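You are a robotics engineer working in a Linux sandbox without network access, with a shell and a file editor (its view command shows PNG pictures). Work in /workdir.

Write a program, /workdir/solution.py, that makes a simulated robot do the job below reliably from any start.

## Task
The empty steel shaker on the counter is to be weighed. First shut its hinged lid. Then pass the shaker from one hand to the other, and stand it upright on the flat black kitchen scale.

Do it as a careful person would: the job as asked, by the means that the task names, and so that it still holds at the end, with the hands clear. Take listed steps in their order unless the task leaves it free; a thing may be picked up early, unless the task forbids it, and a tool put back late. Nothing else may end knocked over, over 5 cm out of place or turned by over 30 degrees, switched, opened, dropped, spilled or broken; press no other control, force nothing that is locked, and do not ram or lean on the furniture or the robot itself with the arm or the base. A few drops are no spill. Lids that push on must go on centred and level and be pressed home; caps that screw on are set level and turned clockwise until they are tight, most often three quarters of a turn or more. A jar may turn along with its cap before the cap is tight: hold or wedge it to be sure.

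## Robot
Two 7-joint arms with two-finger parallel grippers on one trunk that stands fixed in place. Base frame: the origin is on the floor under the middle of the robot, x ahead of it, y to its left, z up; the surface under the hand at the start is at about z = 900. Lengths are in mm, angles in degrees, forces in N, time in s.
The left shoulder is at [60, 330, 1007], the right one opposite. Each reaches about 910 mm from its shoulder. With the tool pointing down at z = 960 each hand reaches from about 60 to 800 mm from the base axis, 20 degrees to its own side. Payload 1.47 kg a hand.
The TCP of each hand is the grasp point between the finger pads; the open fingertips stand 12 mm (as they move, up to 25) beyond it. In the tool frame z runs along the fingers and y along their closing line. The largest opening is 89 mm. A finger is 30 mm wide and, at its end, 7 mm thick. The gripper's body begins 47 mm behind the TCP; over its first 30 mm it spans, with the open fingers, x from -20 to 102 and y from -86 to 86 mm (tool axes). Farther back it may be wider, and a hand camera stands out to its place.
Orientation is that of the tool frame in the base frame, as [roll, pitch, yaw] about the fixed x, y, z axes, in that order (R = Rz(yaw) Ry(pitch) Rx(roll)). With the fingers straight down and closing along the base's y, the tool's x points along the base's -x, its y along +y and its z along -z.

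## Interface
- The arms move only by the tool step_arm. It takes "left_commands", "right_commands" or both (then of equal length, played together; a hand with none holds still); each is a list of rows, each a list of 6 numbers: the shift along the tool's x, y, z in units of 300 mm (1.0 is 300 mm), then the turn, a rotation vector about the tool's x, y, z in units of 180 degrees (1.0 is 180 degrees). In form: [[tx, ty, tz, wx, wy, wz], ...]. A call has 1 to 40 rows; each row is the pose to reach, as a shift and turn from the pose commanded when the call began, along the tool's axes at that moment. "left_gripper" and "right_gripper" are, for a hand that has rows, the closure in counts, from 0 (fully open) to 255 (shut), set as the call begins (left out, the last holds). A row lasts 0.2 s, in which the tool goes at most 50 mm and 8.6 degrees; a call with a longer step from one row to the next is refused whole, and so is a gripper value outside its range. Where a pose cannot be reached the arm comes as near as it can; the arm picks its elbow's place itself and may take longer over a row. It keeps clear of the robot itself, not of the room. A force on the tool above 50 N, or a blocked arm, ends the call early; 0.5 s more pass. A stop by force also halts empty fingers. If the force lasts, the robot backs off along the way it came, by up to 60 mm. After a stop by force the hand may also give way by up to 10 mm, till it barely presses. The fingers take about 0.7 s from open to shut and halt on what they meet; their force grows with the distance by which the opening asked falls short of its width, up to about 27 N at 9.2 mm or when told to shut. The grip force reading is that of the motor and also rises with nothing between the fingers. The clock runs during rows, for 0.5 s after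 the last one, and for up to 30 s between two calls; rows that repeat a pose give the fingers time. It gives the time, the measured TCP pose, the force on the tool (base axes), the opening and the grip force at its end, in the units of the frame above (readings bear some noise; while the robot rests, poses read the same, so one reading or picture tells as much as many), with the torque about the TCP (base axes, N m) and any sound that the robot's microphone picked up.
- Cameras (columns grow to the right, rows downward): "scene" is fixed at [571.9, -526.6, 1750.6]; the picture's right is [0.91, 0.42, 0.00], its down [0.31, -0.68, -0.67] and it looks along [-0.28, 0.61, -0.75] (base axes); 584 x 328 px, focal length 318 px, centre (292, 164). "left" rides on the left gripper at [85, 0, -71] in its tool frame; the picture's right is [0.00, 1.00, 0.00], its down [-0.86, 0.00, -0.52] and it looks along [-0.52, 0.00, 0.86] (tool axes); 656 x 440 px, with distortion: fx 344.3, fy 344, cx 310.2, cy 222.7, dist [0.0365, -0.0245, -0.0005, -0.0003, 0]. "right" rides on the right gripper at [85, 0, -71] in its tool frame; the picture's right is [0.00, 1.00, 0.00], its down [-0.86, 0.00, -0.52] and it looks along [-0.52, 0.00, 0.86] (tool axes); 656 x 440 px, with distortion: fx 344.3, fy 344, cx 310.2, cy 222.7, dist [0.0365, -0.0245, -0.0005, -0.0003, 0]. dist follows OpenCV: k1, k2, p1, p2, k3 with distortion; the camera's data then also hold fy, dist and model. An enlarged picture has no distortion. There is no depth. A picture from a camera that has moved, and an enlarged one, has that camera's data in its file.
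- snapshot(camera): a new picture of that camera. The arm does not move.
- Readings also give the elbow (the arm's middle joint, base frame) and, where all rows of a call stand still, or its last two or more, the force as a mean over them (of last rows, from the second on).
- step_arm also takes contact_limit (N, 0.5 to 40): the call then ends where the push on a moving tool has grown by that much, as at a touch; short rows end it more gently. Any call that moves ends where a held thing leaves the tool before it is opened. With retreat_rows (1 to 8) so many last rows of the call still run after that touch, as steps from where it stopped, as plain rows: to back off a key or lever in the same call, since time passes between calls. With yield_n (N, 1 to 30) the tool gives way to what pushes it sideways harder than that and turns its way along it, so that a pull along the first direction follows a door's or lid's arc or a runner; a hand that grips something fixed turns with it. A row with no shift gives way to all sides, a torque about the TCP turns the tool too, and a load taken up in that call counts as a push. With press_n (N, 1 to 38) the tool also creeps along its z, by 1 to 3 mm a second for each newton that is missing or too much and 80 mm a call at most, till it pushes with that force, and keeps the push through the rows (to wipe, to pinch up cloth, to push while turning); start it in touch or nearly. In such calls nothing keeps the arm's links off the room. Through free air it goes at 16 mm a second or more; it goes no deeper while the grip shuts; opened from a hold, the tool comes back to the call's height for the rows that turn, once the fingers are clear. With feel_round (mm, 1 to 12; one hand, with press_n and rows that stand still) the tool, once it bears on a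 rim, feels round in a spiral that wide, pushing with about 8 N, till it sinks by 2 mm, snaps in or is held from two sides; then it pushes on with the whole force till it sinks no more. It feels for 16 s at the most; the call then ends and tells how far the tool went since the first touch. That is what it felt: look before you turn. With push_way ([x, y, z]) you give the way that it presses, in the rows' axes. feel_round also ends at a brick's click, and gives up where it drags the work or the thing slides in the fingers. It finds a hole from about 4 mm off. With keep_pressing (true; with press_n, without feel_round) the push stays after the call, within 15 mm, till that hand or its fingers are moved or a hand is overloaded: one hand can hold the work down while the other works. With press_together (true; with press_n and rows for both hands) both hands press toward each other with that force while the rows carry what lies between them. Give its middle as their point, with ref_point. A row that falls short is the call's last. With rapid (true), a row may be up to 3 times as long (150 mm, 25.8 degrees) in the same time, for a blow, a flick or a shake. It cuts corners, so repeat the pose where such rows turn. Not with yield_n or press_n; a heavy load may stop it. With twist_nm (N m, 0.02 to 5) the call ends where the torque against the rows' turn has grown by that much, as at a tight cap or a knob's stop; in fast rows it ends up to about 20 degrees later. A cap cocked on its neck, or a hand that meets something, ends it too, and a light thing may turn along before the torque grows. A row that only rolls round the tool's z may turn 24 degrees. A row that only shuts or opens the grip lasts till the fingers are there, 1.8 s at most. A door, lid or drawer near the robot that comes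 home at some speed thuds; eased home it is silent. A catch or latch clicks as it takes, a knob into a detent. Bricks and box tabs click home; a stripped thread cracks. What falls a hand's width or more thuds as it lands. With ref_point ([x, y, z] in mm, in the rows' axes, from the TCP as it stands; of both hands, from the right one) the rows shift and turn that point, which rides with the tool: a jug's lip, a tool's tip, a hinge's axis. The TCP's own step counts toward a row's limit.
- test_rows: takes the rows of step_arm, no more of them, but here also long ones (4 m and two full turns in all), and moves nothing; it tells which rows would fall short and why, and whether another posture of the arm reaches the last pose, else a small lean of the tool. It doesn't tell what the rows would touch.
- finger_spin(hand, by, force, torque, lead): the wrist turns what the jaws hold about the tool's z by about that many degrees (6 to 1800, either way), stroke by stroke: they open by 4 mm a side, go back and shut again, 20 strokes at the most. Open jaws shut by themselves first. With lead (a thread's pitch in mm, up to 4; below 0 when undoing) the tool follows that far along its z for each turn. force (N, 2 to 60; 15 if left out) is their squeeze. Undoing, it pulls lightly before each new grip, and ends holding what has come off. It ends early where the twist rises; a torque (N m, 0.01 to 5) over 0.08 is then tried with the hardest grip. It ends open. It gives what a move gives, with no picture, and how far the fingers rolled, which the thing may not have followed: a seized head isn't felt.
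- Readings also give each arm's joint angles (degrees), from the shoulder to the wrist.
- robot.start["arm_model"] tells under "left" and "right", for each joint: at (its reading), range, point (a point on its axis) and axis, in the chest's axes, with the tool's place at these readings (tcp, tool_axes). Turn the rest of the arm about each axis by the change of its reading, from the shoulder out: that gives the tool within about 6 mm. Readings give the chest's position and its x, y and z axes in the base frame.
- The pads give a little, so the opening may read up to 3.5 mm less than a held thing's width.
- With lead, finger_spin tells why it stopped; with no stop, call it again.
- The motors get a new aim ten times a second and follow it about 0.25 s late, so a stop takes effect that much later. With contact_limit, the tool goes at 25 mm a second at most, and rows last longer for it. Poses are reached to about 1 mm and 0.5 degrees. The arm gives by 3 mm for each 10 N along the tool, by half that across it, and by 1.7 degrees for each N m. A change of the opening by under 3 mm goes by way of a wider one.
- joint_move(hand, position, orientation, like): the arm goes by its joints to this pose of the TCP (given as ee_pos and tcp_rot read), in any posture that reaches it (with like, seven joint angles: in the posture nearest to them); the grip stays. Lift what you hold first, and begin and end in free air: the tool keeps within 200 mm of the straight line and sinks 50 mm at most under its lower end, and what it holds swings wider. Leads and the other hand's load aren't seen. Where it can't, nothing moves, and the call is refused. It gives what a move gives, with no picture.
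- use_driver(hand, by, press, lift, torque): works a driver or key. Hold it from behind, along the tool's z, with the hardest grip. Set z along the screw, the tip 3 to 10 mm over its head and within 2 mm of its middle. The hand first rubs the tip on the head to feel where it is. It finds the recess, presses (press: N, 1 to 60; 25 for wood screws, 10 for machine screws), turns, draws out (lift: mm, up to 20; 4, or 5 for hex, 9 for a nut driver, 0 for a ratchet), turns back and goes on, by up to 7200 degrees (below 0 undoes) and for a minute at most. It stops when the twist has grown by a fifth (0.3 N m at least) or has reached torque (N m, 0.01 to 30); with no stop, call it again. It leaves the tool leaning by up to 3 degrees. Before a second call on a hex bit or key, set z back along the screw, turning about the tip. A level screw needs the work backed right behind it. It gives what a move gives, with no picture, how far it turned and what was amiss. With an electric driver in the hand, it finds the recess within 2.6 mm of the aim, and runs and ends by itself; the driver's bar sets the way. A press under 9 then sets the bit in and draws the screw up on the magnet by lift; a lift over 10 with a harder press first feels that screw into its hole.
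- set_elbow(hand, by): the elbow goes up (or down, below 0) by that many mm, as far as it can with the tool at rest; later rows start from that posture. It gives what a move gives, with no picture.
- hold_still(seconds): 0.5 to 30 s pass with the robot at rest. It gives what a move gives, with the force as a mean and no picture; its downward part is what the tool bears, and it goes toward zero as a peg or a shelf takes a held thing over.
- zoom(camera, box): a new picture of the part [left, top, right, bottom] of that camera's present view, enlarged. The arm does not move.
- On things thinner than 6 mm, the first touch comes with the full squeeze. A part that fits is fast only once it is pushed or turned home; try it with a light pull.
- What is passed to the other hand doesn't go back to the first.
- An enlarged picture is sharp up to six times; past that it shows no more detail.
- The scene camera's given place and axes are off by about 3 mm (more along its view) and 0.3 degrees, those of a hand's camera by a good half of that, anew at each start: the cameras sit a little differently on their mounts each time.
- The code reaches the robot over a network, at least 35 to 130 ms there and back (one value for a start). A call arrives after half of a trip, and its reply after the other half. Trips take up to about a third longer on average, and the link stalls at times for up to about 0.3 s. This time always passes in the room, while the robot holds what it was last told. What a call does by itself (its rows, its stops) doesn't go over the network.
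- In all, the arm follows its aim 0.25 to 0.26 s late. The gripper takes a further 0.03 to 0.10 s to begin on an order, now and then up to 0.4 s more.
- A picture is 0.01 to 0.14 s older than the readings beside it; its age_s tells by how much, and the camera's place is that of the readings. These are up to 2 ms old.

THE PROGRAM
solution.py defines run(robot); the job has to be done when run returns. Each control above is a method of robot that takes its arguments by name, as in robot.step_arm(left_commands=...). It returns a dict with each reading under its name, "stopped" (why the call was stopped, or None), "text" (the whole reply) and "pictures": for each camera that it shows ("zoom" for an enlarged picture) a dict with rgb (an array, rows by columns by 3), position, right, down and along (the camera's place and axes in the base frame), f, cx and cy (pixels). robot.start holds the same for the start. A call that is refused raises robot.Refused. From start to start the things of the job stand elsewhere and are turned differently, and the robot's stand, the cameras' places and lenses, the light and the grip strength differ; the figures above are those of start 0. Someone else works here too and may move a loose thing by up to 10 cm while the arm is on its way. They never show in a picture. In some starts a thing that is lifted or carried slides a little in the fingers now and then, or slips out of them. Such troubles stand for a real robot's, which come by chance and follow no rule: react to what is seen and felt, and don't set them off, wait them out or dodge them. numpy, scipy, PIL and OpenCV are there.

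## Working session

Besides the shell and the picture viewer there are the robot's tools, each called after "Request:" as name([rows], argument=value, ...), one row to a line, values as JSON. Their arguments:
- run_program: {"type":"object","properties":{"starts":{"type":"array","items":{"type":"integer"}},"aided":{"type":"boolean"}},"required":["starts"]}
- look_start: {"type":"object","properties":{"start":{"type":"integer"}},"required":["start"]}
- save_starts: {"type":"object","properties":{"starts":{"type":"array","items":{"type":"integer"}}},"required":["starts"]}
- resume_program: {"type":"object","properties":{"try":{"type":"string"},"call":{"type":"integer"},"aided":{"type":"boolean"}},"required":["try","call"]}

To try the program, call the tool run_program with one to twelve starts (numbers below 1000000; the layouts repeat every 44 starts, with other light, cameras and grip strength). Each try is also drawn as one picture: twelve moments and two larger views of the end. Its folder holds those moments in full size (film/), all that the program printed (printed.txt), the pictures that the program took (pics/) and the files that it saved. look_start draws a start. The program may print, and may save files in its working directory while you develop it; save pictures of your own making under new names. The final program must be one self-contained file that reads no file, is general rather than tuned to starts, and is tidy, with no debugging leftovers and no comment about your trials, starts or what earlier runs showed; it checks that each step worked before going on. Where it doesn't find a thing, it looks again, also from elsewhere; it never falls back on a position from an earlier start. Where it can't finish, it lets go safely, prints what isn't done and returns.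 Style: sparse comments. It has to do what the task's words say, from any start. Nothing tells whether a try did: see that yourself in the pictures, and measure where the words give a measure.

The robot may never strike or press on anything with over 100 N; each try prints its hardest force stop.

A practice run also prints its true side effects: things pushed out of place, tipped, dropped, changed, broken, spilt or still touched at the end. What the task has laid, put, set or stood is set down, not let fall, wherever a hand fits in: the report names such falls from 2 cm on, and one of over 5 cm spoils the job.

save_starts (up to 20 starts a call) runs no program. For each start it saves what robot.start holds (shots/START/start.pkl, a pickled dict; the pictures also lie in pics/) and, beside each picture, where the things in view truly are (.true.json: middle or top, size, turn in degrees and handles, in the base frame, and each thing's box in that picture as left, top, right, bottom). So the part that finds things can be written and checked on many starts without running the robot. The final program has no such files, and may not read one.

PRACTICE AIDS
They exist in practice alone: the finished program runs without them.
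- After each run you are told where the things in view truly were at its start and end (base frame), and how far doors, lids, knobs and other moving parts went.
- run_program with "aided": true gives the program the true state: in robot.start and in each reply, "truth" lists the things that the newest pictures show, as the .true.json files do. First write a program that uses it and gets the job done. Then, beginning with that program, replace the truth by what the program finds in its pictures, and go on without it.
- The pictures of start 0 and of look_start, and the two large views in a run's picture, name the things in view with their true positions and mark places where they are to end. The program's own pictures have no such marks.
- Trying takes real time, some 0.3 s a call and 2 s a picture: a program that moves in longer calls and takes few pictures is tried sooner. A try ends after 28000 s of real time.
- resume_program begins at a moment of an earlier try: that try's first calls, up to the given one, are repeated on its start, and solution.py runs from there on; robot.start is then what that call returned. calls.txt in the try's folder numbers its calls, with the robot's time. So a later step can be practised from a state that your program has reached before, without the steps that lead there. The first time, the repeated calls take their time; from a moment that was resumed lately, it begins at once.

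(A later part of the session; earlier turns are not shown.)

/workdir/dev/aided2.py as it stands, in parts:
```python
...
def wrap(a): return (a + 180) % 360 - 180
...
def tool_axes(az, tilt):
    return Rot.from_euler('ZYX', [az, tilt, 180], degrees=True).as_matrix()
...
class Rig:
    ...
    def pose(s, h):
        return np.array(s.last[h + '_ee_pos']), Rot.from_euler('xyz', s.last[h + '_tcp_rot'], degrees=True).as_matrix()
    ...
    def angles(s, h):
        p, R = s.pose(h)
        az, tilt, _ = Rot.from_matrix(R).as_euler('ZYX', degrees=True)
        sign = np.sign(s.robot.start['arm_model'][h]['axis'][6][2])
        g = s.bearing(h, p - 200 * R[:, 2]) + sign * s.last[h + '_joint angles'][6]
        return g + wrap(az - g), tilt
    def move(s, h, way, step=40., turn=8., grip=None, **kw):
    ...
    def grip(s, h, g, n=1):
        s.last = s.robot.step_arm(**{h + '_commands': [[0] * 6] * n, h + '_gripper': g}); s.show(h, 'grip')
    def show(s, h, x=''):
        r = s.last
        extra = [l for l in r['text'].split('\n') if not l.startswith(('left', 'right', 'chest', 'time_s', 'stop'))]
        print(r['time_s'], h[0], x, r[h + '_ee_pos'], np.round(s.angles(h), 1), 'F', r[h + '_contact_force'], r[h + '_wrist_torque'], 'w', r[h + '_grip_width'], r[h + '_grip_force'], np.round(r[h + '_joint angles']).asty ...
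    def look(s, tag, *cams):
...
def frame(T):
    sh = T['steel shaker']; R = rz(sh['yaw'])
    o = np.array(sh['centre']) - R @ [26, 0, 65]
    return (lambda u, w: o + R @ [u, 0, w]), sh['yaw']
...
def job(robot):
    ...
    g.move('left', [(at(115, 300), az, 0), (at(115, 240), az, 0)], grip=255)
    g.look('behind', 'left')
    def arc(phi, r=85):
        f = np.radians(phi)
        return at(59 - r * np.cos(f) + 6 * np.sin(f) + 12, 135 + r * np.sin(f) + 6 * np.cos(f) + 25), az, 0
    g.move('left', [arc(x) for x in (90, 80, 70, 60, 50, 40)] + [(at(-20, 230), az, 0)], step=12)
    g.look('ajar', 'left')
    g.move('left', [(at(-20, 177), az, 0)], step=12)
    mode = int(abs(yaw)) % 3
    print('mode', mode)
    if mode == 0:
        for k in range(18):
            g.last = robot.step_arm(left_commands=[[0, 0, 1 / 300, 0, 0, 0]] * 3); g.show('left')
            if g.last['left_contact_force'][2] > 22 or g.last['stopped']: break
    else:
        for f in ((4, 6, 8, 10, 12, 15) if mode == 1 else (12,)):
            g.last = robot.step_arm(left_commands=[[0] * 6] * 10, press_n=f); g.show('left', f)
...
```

```bash
cd /workdir/runs; f(){ grep -v '^$' $1/printed.txt | tr -s ' ' | sed 's/, /,/g' | cut -c1-${3:-190} | sed -n "$2"; }; echo == 0; f 006_start0 '2p;10,45p'; echo == 4; f 006_start4 '2p;6p;10,30p;38,46p' | cut -c1-150; echo == 11; f 006_start11 '10,13p;21,45p'; echo == 21; f 006_start21 '1,12p' 260; for s in 0 4 11 21; do cp 006_start$s/log.pkl ../dev/log006_$s.pkl; done
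```

```text
== 0
15.2 l [ 0. -1. 0.1] [445.3,270.9,1220.1] [44. 0.1] F [0.0,0.0,0.9] [0.01,0.02,0.01] w 88.9 0.1 [ 20 -10 -9 85 -2 105 54] 
24.4 l [-0.1 0.3 0.3] [438.0,265.3,1077.3] [44.1 -0.2] F [0.3,0.6,0.7] [0.0,-0.02,0.01] w 0.0 21.9 [ 24 -19 -12 117 -4 81 58] 
mode 1
26.9 l 4 [437.8,265.6,1067.0] [44.1 -0.2] F [-0.4,0.4,3.3] [-0.01,0.08,-0.05] w 0.0 21.4 [ 24 -19 -12 119 -4 79 58] 
29.5 l 6 [437.8,265.6,1066.8] [44. -0.2] F [-1.5,0.8,5.2] [0.01,0.06,0.01] w 0.0 20.5 [ 24 -19 -12 119 -4 79 58] 
32.1 l 8 [437.9,265.7,1066.4] [44. -0.2] F [-1.7,0.2,8.7] [-0.02,0.12,-0.01] w 0.0 21.0 [ 24 -19 -12 120 -4 79 57] 
34.7 l 10 [437.9,265.7,1066.2] [44.1 -0.3] F [-1.1,1.1,10.2] [-0.06,0.09,-0.02] w 0.0 20.9 [ 24 -19 -12 120 -4 79 58] 
37.2 l 12 [437.9,265.7,1065.9] [44.1 -0.3] F [-1.4,2.1,12.9] [-0.05,0.12,0.0] w 0.0 21.4 [ 24 -19 -12 120 -4 79 58] 
39.8 l 15 [437.3,266.3,1059.2] [44.1 -0.2] F [-4.3,3.6,15.8] [-0.08,0.23,-0.09] w 0.0 21.4 [ 24 -19 -12 121 -4 78 57] ['heard: click']
 look press [405.0,232.0,965.0] -136.0 0 [900.0,1030.0] -0.0
41.5 l [ 1.5 -0.4 -9. ] [439.6,264.6,1141.0] [43.6 0.3] F [1.2,-0.2,-0.3] [-0.01,0.0,0.0] w 0.0 21.2 [ 23 -16 -11 105 -3 92 56] 
42.9 l grip [439.4,264.4,1140.8] [43.6 0.3] F [0.1,0.8,0.0] [-0.02,0.02,-0.02] w 88.8 0.0 [ 23 -16 -11 105 -3 92 56] 
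 look closed0 [404.0,232.0,965.0] -136.0 0 [900.0,1030.0] -0.0
44.4 l [-0.6 -0.3 1.5] [408.7,236.9,1121.5] [44.1 -0.2] F [0.1,-0.2,-0.6] [-0.02,0.01,-0.02] w 88.8 0.1 [ 24 -22 -7 113 -3 89 62] 
 look closed [404.0,232.0,965.0] -136.0 0 [900.0,1030.0] -0.0
45.9 l [ 0.5 -0.8 -1.5] [379.6,207.2,1083.5] [44.1 -0.2] F [-0.1,0.5,0.0] [-0.03,-0.01,0.01] w 67.6 0.0 [ 25 -26 -3 123 -2 84 67] 
 look pregrip [404.0,232.0,965.0] -136.0 0 [900.0,1030.0] -0.0
48.1 l [0.2 0.4 0.8] [378.3,207.4,1012.8] [44.1 0.3] F [0.1,0.4,-0.1] [0.03,0.0,0.02] w 67.6 0.2 [ 26 -27 -4 135 -2 72 67] 
49.8 l grip [378.4,207.4,1012.8] [44.1 0.3] F [2.5,0.8,0.7] [0.01,0.01,-0.1] w 32.1 26.8 [ 26 -27 -4 135 -2 72 67] 
 look gripped [404.0,232.0,965.0] -136.0 0 [900.0,1030.0] -0.0
51.7 l [-1.2 0.4 -0.3] [376.9,207.4,1051.7] [43.7 0.2] F [-0.4,0.5,-10.8] [-0.18,0.17,0.01] w 32.1 27.1 [ 26 -27 -4 129 -2 79 66] 
53.3 l [376.8,207.2,1052.2] [43.6 0.1] F [-0.1,-0.3,-10.0] [-0.17,0.18,-0.02] w 32.1 26.5 [ 26 -27 -4 129 -2 79 67] 
 look lifted [403.0,232.0,1004.0] -136.0 0 [939.0,1070.0] -0.0
57.4 l [ 0.6 -0.1 0.5] [440.6,-2.1,1052.5] [90. 0.2] F [-0.2,-0.9,-11.0] [-0.21,0.01,0.01] w 32.1 26.3 [ 28 5 14 97 -1 78 132] 
 look carried [441.0,33.0,1000.0] -90.0 3 [930.0,1069.0] -0.0
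59.8 r [-0.4 -0.6 0.5] [440.6,-124.0,1095.0] [-90.3 42. ] F [-0.1,0.4,-0.2] [-0.04,-0.01,0.0] w 88.8 0.1 [ 38 -21 -24 126 35 66 92] 
 look r150 [441.0,33.0,999.0] -90.0 3 [930.0,1068.0] -0.0
61.4 r [ 0. -0.6 -1. ] [441.0,-70.4,1034.0] [-90. 42.] F [0.0,0.1,-0.1] [-0.02,-0.03,0.0] w 88.8 0.2 [ 41 -15 -21 131 42 55 88] 
 look r70 [441.0,33.0,999.0] -90.0 3 [930.0,1068.0] -0.0
63.6 r [0.3 1.6 0.7] [441.3,-21.4,982.7] [-89.5 42.1] F [0.5,-0.7,0.0] [0.0,-0.01,0.02] w 88.8 0.0 [ 45 -8 -18 132 51 47 83] 
65.3 r grip [441.1,-21.8,982.5] [-89.6 42. ] F [0.7,0.0,0.6] [-0.09,0.06,-0.06] w 41.8 26.7 [ 45 -8 -18 132 51 47 83] 
65.3 l [440.8,-2.2,1052.2] [90. 0.2] F [0.3,-0.6,-9.9] [-0.11,-0.05,0.04] w 32.1 27.0 [ 28 5 14 97 -1 78 132] 
 look both [441.0,32.0,999.0] -90.0 3 [930.0,1068.0] -0.0
67.4 l grip [441.8,-1.2,1051.2] [90. 0.1] F [0.4,0.2,0.1] [0.03,0.02,0.0] w 67.4 0.1 [ 28 5 14 97 -1 78 132] 
67.4 r [440.5,-20.8,980.0] [-89.6 41.3] F [0.0,-0.2,-3.9] [-0.43,0.04,0.0] w 41.8 26.7 [ 45 -7 -17 132 50 46 83] 
69.8 l [-1.9 -1.3 -0.1] [439.9,-2.5,1211.1] [90. 0.2] F [1.6,0.2,-0.4] [0.0,0.04,0.0] w 67.4 0.0 [ 31 16 14 56 -4 108 134] 
69.8 r [440.5,-20.9,980.0] [-89.7 41.3] F [-0.4,0.1,-4.7] [-0.4,-0.01,-0.01] w 41.8 27.1 [ 45 -7 -17 132 50 46 83] 
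== 4
11.3 l [0. 1.2 0. ] [393.7,174.0,1220.0] [-1.888e+02 -1.000e-01] F [0.2,0.3,-0.3] [-0.03,0.01,0.0] w 88.9 0.1 [ 64 -16 -30 89 -8 106 -155] 
14.9 l [1.3 0. 1.5] [538.2,150.1,1141.5] [-188.8 0. ] F [0.2,-0.6,-0.1] [0.02,0.0,0.0] w 0.0 22.9 [ 54 11 -40 77 7 94 -173] 
20.7 l [ 0.5 -0.5 -0.2] [404.1,170.7,1076.8] [-1.889e+02 1.000e-01] F [-0.7,-0.2,0.1] [0.01,-0.01,-0.01] w 0.0 22.6 [ 63 -23 -30 118 -12 82 -153] 
mode 0
21.9 l [403.5,171.1,1076.3] [-1.889e+02 1.000e-01] F [0.2,-0.4,0.2] [0.01,0.02,-0.01] w 0.0 22.8 [ 63 -23 -30 118 -12 82 -153] 
23.1 l [403.6,171.1,1075.2] [-1.889e+02 1.000e-01] F [0.8,0.3,1.2] [-0.05,-0.01,-0.02] w 0.0 22.4 [ 63 -23 -30 118 -12 82 -153] 
24.2 l [403.5,171.1,1074.2] [-1.889e+02 1.000e-01] F [-0.3,-0.1,0.4] [0.0,0.03,0.0] w 0.0 22.1 [ 63 -23 -30 119 -12 82 -153] 
25.4 l [403.5,171.1,1074.3] [-1.889e+02 1.000e-01] F [0.5,0.3,0.2] [-0.04,0.0,-0.03] w 0.0 22.4 [ 63 -23 -30 119 -12 82 -153] 
26.6 l [403.5,171.0,1073.1] [-1.889e+02 1.000e-01] F [-1.0,-0.2,-0.6] [-0.02,0.0,-0.01] w 0.0 23.0 [ 63 -23 -30 119 -12 82 -153] 
27.8 l [403.1,171.2,1071.6] [-1.889e+02 1.000e-01] F [0.0,0.0,0.2] [0.02,0.01,-0.01] w 0.0 22.1 [ 63 -23 -30 119 -12 82 -153] 
29.0 l [403.1,171.4,1070.5] [-1.889e+02 1.000e-01] F [-0.1,0.2,0.1] [-0.02,0.0,0.01] w 0.0 23.0 [ 63 -24 -30 119 -12 81 -153] 
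30.2 l [403.1,171.4,1070.5] [-1.889e+02 1.000e-01] F [0.1,-0.5,-0.6] [0.02,0.01,0.01] w 0.0 23.3 [ 63 -24 -30 119 -12 81 -153] 
31.4 l [403.1,171.2,1068.4] [-1.889e+02 1.000e-01] F [-0.3,0.4,-0.9] [-0.01,-0.04,0.01] w 0.0 22.1 [ 63 -23 -30 120 -12 81 -153] 
32.6 l [403.4,171.1,1067.5] [-1.889e+02 1.000e-01] F [0.7,0.2,-1.0] [-0.01,0.02,-0.01] w 0.0 22.6 [ 63 -23 -30 120 -12 81 -153] 
33.8 l [403.4,171.1,1067.5] [-1.889e+02 1.000e-01] F [0.9,-0.1,-0.1] [-0.01,-0.02,0.03] w 0.0 23.0 [ 63 -23 -30 120 -12 81 -153] 
35.0 l [403.4,171.1,1066.0] [-1.889e+02 1.000e-01] F [0.6,1.0,-0.5] [-0.02,0.01,0.02] w 0.0 22.8 [ 63 -23 -30 120 -12 81 -153] 
36.1 l [403.5,171.3,1065.0] [-1.889e+02 1.000e-01] F [0.7,0.5,-0.4] [-0.02,0.03,0.0] w 0.0 23.1 [ 63 -23 -30 120 -12 80 -153] 
37.3 l [403.4,170.9,1063.9] [-1.889e+02 1.000e-01] F [0.9,0.6,0.1] [0.03,-0.01,-0.02] w 0.0 23.1 [ 62 -24 -30 120 -12 80 -153] 
38.5 l [403.4,171.1,1062.9] [-1.889e+02 1.000e-01] F [0.6,-0.4,-0.5] [-0.02,-0.02,0.02] w 0.0 22.7 [ 62 -24 -30 121 -12 80 -153] 
39.7 l [403.2,171.2,1062.1] [-1.889e+02 1.000e-01] F [0.0,0.2,-0.6] [0.0,0.0,0.01] w 0.0 22.5 [ 62 -24 -30 121 -12 80 -153] 
40.9 l [403.5,171.1,1060.8] [-1.889e+02 1.000e-01] F [-0.6,-0.3,0.1] [0.0,0.01,0.03] w 0.0 23.1 [ 62 -24 -31 121 -12 80 -153] 
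42.1 l [403.2,171.0,1059.5] [-1.889e+02 1.000e-01] F [0.4,-0.1,0.7] [0.0,0.01,-0.02] w 0.0 23.1 [ 62 -23 -31 121 -12 80 -153] 
 look press [498.0,139.0,965.0] -11.0 0 [900.0,1030.0] 6.9
51.1 l [-0.3 0.4 -0.3] [533.0,132.5,1011.7] [-191.2 0.2] F [0.1,-0.2,-0.2] [-0.02,0.02,0.01] w 68.0 0.1 [ 59 8 -39 102 6 72 -173] 
52.3 l grip [532.6,132.3,1011.9] [-191.2 0.2] F [1.0,1.0,0.4] [-0.09,0.01,0.09] w 32.3 28.2 [ 59 8 -39 102 5 72 -172] 
 look gripped [498.0,139.0,965.0] -11.0 0 [900.0,1030.0] 6.9
54.5 l [ 1.2 -0.9 -1. ] [534.5,131.2,1051.0] [-191.3 0. ] F [0.7,0.1,-9.6] [-0.05,-0.21,-0.02] w 32.3 28.0 [ 58 8 -38 95 6 78 -172] 
56.0 l [534.5,131.1,1051.1] [-1.913e+02 1.000e-01] F [-0.2,-1.5,-10.6] [-0.01,-0.21,-0.01] w 32.3 28.0 [ 58 8 -38 95 6 78 -172] 
 look lifted [500.0,138.0,1004.0] -11.0 0 [939.0,1069.0] 6.9
67.4 l [0.4 0. 0.9] [488.4,5.0,1052.9] [89.9 -0.2] F [0.3,-0.1,-9.3] [-0.19,-0.02,0.01] w 32.3 27.9 [ 94 28 -74 87 27 86 109] 
 look carried [489.0,40.0,1006.0] -90.0 0 [940.0,1072.0] 6.9
70.0 r [ 2.5 0.6 -0.5] [491.5,-115.8,1100.0] [-89.8 41.8] F [-0.1,0.0,0.3] [-0.01,0.01,-0.01] w 88.6 0.1 [-18 -10 24 114 47 75 83] 
== 11
28.9 l [-0.2 0.3 -0.1] [490.1,550.4,1076.9] [123.8 0. ] F [0.6,0.0,-0.9] [0.0,-0.01,0.0] w 0.0 15.6 [ -1 1 -27 98 0 81 96] 
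mode 2
31.5 l 12 [489.7,551.2,1066.1] [123.8 0.2] F [-4.3,-0.1,11.5] [-0.13,0.04,-0.04] w 0.0 13.6 [ -1 1 -27 100 0 79 96] 
 look press [516.0,512.0,965.0] -56.0 0 [900.0,1030.0] 5.6
40.7 l [-0.6 0.5 -0.2] [505.5,522.7,1011.8] [1.243e+02 1.000e-01] F [-0.9,0.1,-0.2] [0.0,0.04,0.01] w 68.2 0.0 [ 0 2 -24 108 1 71 100] 
41.9 l grip [505.3,522.6,1012.1] [1.243e+02 1.000e-01] F [-0.4,-0.1,0.3] [0.08,-0.09,0.0] w 32.1 20.2 [ 0 2 -24 108 1 71 100] 
 look gripped [477.0,564.0,965.0] -56.0 0 [900.0,1030.0] 6.9
43.8 l [ 1.4 -1. 0.5] [507.5,521.2,1052.5] [123.8 0. ] F [-0.2,0.1,-9.0] [-0.15,-0.07,-0.02] w 32.1 19.9 [ 0 2 -24 101 1 78 100] 
45.4 l [507.3,521.3,1052.6] [123.8 0. ] F [0.7,-0.8,-7.7] [-0.1,-0.11,-0.01] w 32.1 20.0 [ 0 2 -24 101 1 78 100] 
 look lifted [488.0,550.0,989.0] -56.0 28 [898.0,1080.0] 6.9
50.6 l [ 0.6 -0.2 -1.1] [438.6,165.8,1050.9] [90.1 0.2] F [0.0,-0.6,-8.7] [-0.18,0.05,-0.01] w 32.1 19.9 [ 20 -13 3 117 1 76 113] 
 look carried [439.0,202.0,988.0] -90.0 26 [898.0,1077.0] 6.9
54.0 r [0.8 0.8 0.4] [439.8,46.4,1082.9] [-90. 41.6] F [-0.3,-0.5,0.1] [0.02,-0.01,0.0] w 88.8 0.0 [ 12 -7 21 117 47 55 100] 
 look r150 [439.0,202.0,987.0] -90.0 25 [898.0,1077.0] 6.9
55.5 r [-0.5 -0.2 0.9] [438.5,99.0,1023.9] [-89.9 42.5] F [-0.3,0.1,-0.3] [-0.02,0.0,0.01] w 88.8 0.2 [ 15 1 25 118 49 42 98] 
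 look r70 [439.0,202.0,988.0] -90.0 25 [898.0,1077.0] 6.9
57.7 r [-0.4 0.4 -1.3] [438.6,146.4,969.7] [-90.1 42.1] F [-0.9,0.0,0.5] [0.01,0.06,0.03] w 88.8 0.0 [ 20 12 28 115 48 31 98] 
59.6 r grip [439.1,146.3,970.1] [-90.1 42. ] F [-0.6,-0.3,0.3] [0.28,-0.07,0.06] w 42.2 19.7 [ 20 12 28 115 48 31 98] 
59.6 l [438.7,166.1,1050.9] [90.2 -0.2] F [0.6,0.2,-6.0] [-0.1,0.13,-0.08] w 32.1 19.8 [ 20 -13 3 116 1 76 113] 
 look both [439.0,202.0,988.0] -90.0 25 [898.0,1077.0] 6.9
61.1 l grip [438.7,166.0,1051.0] [90.2 -0.2] F [0.2,0.3,0.0] [-0.04,0.0,-0.02] w 67.5 0.0 [ 20 -13 3 116 1 76 113] 
61.1 r [439.1,146.0,969.7] [-90.2 42.1] F [0.3,-1.2,0.8] [0.24,0.01,0.0] w 42.2 19.6 [ 20 12 28 115 48 31 98] 
63.6 l [0.2 0.6 0.3] [438.9,166.6,1211.3] [90.2 -0.2] F [-0.6,0.4,0.2] [-0.01,0.05,-0.02] w 67.5 0.1 [ 19 -6 4 83 0 103 113] 
63.6 r [439.1,146.1,969.7] [-90.2 42.1] F [0.0,-1.6,0.1] [0.26,0.04,0.03] w 42.2 19.8 [ 20 12 28 115 48 31 98] 
 look passed [439.0,202.0,987.0] -90.0 25 [898.0,1077.0] 6.9
== 21
8.6 r [ 0. -0.5 0.7] [400.0,-300.5,1250.7] [-90. -0.1] F [-0.4,0.1,0.1] [-0.01,-0.02,0.0] w 88.8 0.0 [ 7 -15 -1 85 0 111 95] 
19.0 l [-0.5 -0.4 0.4] [535.2,129.1,1220.4] [1.659e+02 1.000e-01] F [0.1,-0.2,-0.2] [0.0,0.01,-0.01] w 88.9 0.1 [ 53 30 -62 44 29 117 176] 
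 look high [590.0,116.0,965.0] -14.0 0 [900.0,1030.0] 100.0
20.4 l [-16.7 6.2 5.1] [567.5,123.7,1205.1] [166.1 0.2] F [-0.1,0.9,-0.3] [0.0,0.02,0.03] w 88.9 0.1 [ 37 42 -69 23 51 126 176] 
 look pre [590.0,116.0,965.0] -14.0 0 [900.0,1030.0] 100.0
21.7 l [-107.9 28.5 64.6] [568.5,123.0,1204.6] [166.1 0.4] F [0.1,0.0,0.0] [0.01,0.01,-0.01] w 0.0 21.7 [ 37 42 -69 23 51 125 176] 
 look behind [590.0,116.0,965.0] -14.0 0 [900.0,1030.0] 100.0
23.1 l [39.1 -8.9 56.8] [584.5,118.2,1186.8] [166.1 0.5] F [-0.2,0.0,0.4] [0.01,-0.04,-0.02] w 0.0 22.4 [ 37 44 -68 23 52 123 176] 
 look ajar [590.0,116.0,965.0] -14.0 0 [900.0,1030.0] 100.0
26.2 l [ 1. -0.6 0.5] [546.4,126.5,1077.5] [166.1 0.4] F [0.8,-0.4,0.5] [-0.02,-0.04,0.02] w 0.0 22.1 [ 79 59 -109 82 60 110 152] 
mode 2
28.7 l 12 [546.6,127.0,1026.2] [166.1 0.4] F [-0.4,0.3,0.6] [-0.01,-0.01,-0.04] w 0.0 22.1 [ 83 63 -107 91 62 104 150] 
```

```bash
cd /workdir; grep look runs/006_start11/printed.txt | head -9;  grep look runs/006_start4/printed.txt | head -5; python3 - <<'EOF'
s=open('dev/aided2.py').read()
a=s.index("    mode = int")
s=s[:a]+'''    g.last = robot.step_arm(left_commands=[[0] * 6] * 14, press_n=17); g.show('left')
    g.move('left', [(at(-20, 250), az, 0)])
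    g.grip('left', 60)
    quiet = g.show; g.show = lambda *a: None
    g.move('left', [(at(62, 185), az, 0)])
    robot.hold_still(seconds=3)
    def trial(h, u, w, tilt, width, frac, to=None):
        T = g.look('x', 'scene'); at, yaw = frame(T)
        a0 = g.angles(h)[0]
        a = a0 + wrap(yaw + (180 if h == 'left' else 0) - a0); z = tool_axes(a, tilt)[:, 2]
        g.move(h, [(at(u, w) - 75 * z, a, tilt), (at(u, w), a, tilt)], step=20, grip=40)
        g.grip(h, 255 if frac == 1 else int(255 * (1 - (width - 9.2 * frac) / 89)), 4)
        g.move(h, [(at(u, w + 30), a, tilt)], step=10)
        g.move(h, [(at(u + 40, w + 30), a, tilt), (at(u, w + 30), a, tilt)], step=15)
        g.last = robot.hold_still(seconds=3)
        print('TRIAL', h, u, w, tilt, frac, g.last[h + '_grip_force'], g.last[h + '_grip_width'], g.last[h + '_contact_force'], g.last[h + '_wrist_torque'], end='')
        g.look('held', 'scene')
        p = at(u, w)
        if to is not None:
            p, a = to + [0, -u, w], 90
            g.move(h, [(p + [0, 0, 30], a, tilt)], step=20, turn=5)
            print('TRIAL carry', end=''); g.look('held', 'scene')
        g.move(h, [(p, a, tilt)], step=5, contact_limit=14)
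        g.grip(h, 40)
        g.move(h, [(p - 75 * z, a, tilt)], step=20)
    trial('left', 60, 112, 0, 32.5, 1)
    trial('left', 60, 112, 0, 32.5, 1, np.array([440, 250, 900.]))
    for u, w, f in ((60, 112, .75), (60, 112, .55), (63, 112, 1), (63, 112, .75), (60, 106, .75), (60, 106, .55), (60, 120, .75)):
        trial('left', u, w, 0, 32.5, f)
    g.move('left', [(g.pose('left')[0] + [0, 0, 80], 90, 0), (g.pose('left')[0] + [0, 200, 80], 90, 0)])
    for u, w, f in ((72, 46, 1), (72, 46, .75), (72, 46, .55), (82, 48, 1), (82, 48, .75), (76, 46, .75)):
        trial('right', u, w, 42, 42.5, f)
'''
open('solution.py','w').write(s)
EOF
```

```text
   look high [516.0, 512.0, 965.0] -56.0 0 [900.0, 1030.0] 100.0
   look pre [516.0, 512.0, 965.0] -56.0 0 [900.0, 1030.0] 100.0
   look behind [516.0, 512.0, 965.0] -56.0 0 [900.0, 1030.0] 100.0
   look ajar [516.0, 512.0, 965.0] -56.0 0 [900.0, 1030.0] 6.9
   look press [516.0, 512.0, 965.0] -56.0 0 [900.0, 1030.0] 5.6
   look closed0 [516.0, 512.0, 965.0] -56.0 0 [900.0, 1030.0] 6.9
   look closed [516.0, 512.0, 965.0] -56.0 0 [900.0, 1030.0] 6.9
   look pregrip [486.0, 552.0, 965.0] -56.0 0 [900.0, 1030.0] 6.9
   look gripped [477.0, 564.0, 965.0] -56.0 0 [900.0, 1030.0] 6.9
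   look high [449.0, 164.0, 965.0] -9.0 0 [900.0, 1030.0] 100.0
   look pre [449.0, 164.0, 965.0] -9.0 0 [900.0, 1030.0] 100.0
   look behind [449.0, 164.0, 965.0] -9.0 0 [900.0, 1030.0] 100.0
   look ajar [449.0, 164.0, 965.0] -9.0 0 [900.0, 1030.0] 6.9
   look press [498.0, 139.0, 965.0] -11.0 0 [900.0, 1030.0] 6.9
```

Request:
run_program(starts=[11], aided=true)

```text
start 11: the program ran to its end; ended at 319 s after 172 calls; force stops 0; side effects: none; picture: runs/007_start11/film.png
truly, at the start (base frame, mm): shaker lid middle [535.0, 484.0, 1088.0], turned to 100.0 degrees (shut 0.0, open 100.0); steel shaker middle [516.0, 512.0, 965.0], turned -56.0 degrees; kitchen scale pan top [458.0, 18.0, 918.0], turned -90.0 degrees; kitchen scale tare button middle [354.0, -37.0, 919.0], slid to -0.0 (shut 0.0, open 2.0); kitchen scale middle [440.0, 18.0, 909.0], turned -90.0 degrees
truly, at the end (base frame, mm): shaker lid middle [442.0, 247.0, 1027.0], turned to -0.0 degrees (shut 0.0, open 100.0); steel shaker middle [442.0, 228.0, 965.0], turned -90.0 degrees; kitchen scale pan top [458.0, 18.0, 918.0], turned -90.0 degrees; kitchen scale middle [440.0, 18.0, 909.0], turned -90.0 degrees; lane three send button middle [607.0, 170.0, 902.0], slid to -0.0 (shut 0.0, open 2.0); kitchen scale tare button middle [354.0, -37.0, 919.0], slid to -0.0 (shut 0.0, open 2.0); lane four send button middle [611.0, -61.0, 902.0], slid to -0.0 (shut 0.0, open 2.0); lane two send button middle [621.0, 402.0, 902.0], slid to -0.0 (shut 0.0, open 2.0); plastic cup middle [510.0, 710.0, 944.0], turned 10.0 degrees; lane one send button middle [650.0, 637.0, 902.0], slid to -0.0 (shut 0.0, open 2.0)
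truly, parts that move: shaker lid turns from 0 (shut) to 100 (open) degrees: 100 at the start, -0 to 100 on the way, -0 at the end; kitchen scale tare button slides from 0 (shut) to 2 (open) mm: -0 at the start, -0 to -0 on the way, -0 at the end; lane five send button slides from 0 (shut) to 2 (open) mm: -0 at the start, -0 to -0 on the way, -0 at the end; lane two send button slides from 0 (shut) to 2 (open) mm: -0 at the start, -0 to -0 on the way, -0 at the end; lane one send button slides from 0 (shut) to 2 (open) mm: -0 at the start, -0 to -0 on the way, -0 at the end; lane three send button slides from 0 (shut) to 2 (open) mm: -0 at the start, -0 to -0 on the way, -0 at the end; lane four send button slides from 0 (shut) to 2 (open) mm: -0 at the start, -0 to -0 on the way, -0 at the end

   look x [442.0, 231.0, 965.0] -90.0 0 [900.0, 1030.0] -0.0
TRIAL right 82 48 42 0.75 11.5 42.2 [0.8, -0.8, -6.1] [-0.09, 0.0, 0.01]   look held [443.0, 236.0, 981.0] -90.0 16 [899.0, 1064.0] -0.0
   look x [442.0, 230.0, 965.0] -90.0 0 [900.0, 1030.0] -0.0
TRIAL right 76 46 42 0.75 11.6 42.0 [0.4, -0.9, -4.7] [-0.02, -0.07, 0.02]   look held [442.0, 235.0, 981.0] -90.0 16 [899.0, 1063.0] -0.0
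```

```bash
cd /workdir; grep -E 'TRIAL|click' runs/007_start11/printed.txt | cut -c1-200
```

```text
32.3 l  [489.2, 550.9, 1065.3] [124.1   0.4] F [-5.9, -0.7, 17.1] [-0.25, 0.01, -0.07] w 0.5 13.6 [ -1   0 -27 100   1  79  96]  ['heard: click']
TRIAL left 60 112 0 1 20.3 32.1 [-0.3, 0.0, -10.4] [-0.18, -0.11, -0.02]   look held [515.0, 513.0, 993.0] -56.0 1 [926.0, 1060.0] -0.0
TRIAL left 60 112 0 1 20.4 32.0 [0.1, -0.6, -10.5] [-0.18, -0.1, 0.02]   look held [516.0, 515.0, 995.0] -56.0 2 [928.0, 1062.0] -0.0
TRIAL carry   look held [439.0, 224.0, 993.0] -90.0 3 [925.0, 1061.0] -0.0
TRIAL left 60 112 0 0.75 12.1 32.1 [0.3, -0.6, -10.2] [-0.14, 0.01, -0.01]   look held [441.0, 218.0, 983.0] -90.0 18 [899.0, 1067.0] -0.0
TRIAL left 60 112 0 0.55 8.3 32.0 [0.2, -1.7, -6.6] [-0.01, 0.03, -0.01]   look held [441.0, 224.0, 977.0] -90.0 12 [899.0, 1055.0] -0.0
TRIAL left 63 112 0 1 19.2 32.2 [-0.4, -0.4, -10.5] [-0.22, 0.01, -0.01]   look held [440.0, 230.0, 991.0] -90.0 5 [920.0, 1062.0] -0.0
TRIAL left 63 112 0 0.75 13.2 32.0 [0.4, 1.3, -9.9] [-0.14, 0.0, -0.03]   look held [442.0, 221.0, 983.0] -90.0 18 [898.0, 1067.0] -0.0
TRIAL left 60 106 0 0.75 11.3 32.0 [-0.6, -0.1, -10.6] [-0.17, 0.04, 0.01]   look held [442.0, 224.0, 984.0] -90.0 17 [900.0, 1067.0] -0.0
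TRIAL left 60 106 0 0.55 8.0 31.9 [-0.9, -1.2, -6.8] [-0.01, 0.0, -0.01]   look held [443.0, 227.0, 975.0] -90.0 9 [899.0, 1051.0] -0.0
TRIAL left 60 120 0 0.75 11.7 32.0 [-0.8, -0.1, -10.2] [-0.11, -0.02, 0.02]   look held [441.0, 224.0, 983.0] -90.0 15 [902.0, 1064.0] -0.0
TRIAL right 72 46 42 1 20.1 42.1 [-0.1, 0.3, -10.0] [-0.35, 0.03, 0.02]   look held [442.0, 235.0, 996.0] -90.0 0 [931.0, 1061.0] -0.0
TRIAL right 72 46 42 0.75 12.1 41.9 [0.1, -0.9, -7.8] [-0.08, -0.01, -0.03]   look held [442.0, 241.0, 981.0] -90.0 16 [898.0, 1064.0] -0.0
TRIAL right 72 46 42 0.55 7.8 42.0 [-0.4, -0.8, -7.0] [-0.11, -0.01, -0.01]   look held [442.0, 237.0, 980.0] -89.0 14 [899.0, 1060.0] -0.0
TRIAL right 82 48 42 1 19.7 42.1 [-0.3, 0.1, -10.2] [-0.44, 0.0, 0.02]   look held [442.0, 238.0, 981.0] -90.0 16 [899.0, 1063.0] -0.0
TRIAL right 82 48 42 0.75 11.5 42.2 [0.8, -0.8, -6.1] [-0.09, 0.0, 0.01]   look held [443.0, 236.0, 981.0] -90.0 16 [899.0, 1064.0] -0.0
TRIAL right 76 46 42 0.75 11.6 42.0 [0.4, -0.9, -4.7] [-0.02, -0.07, 0.02]   look held [442.0, 235.0, 981.0] -90.0 16 [899.0, 1063.0] -0.0
```

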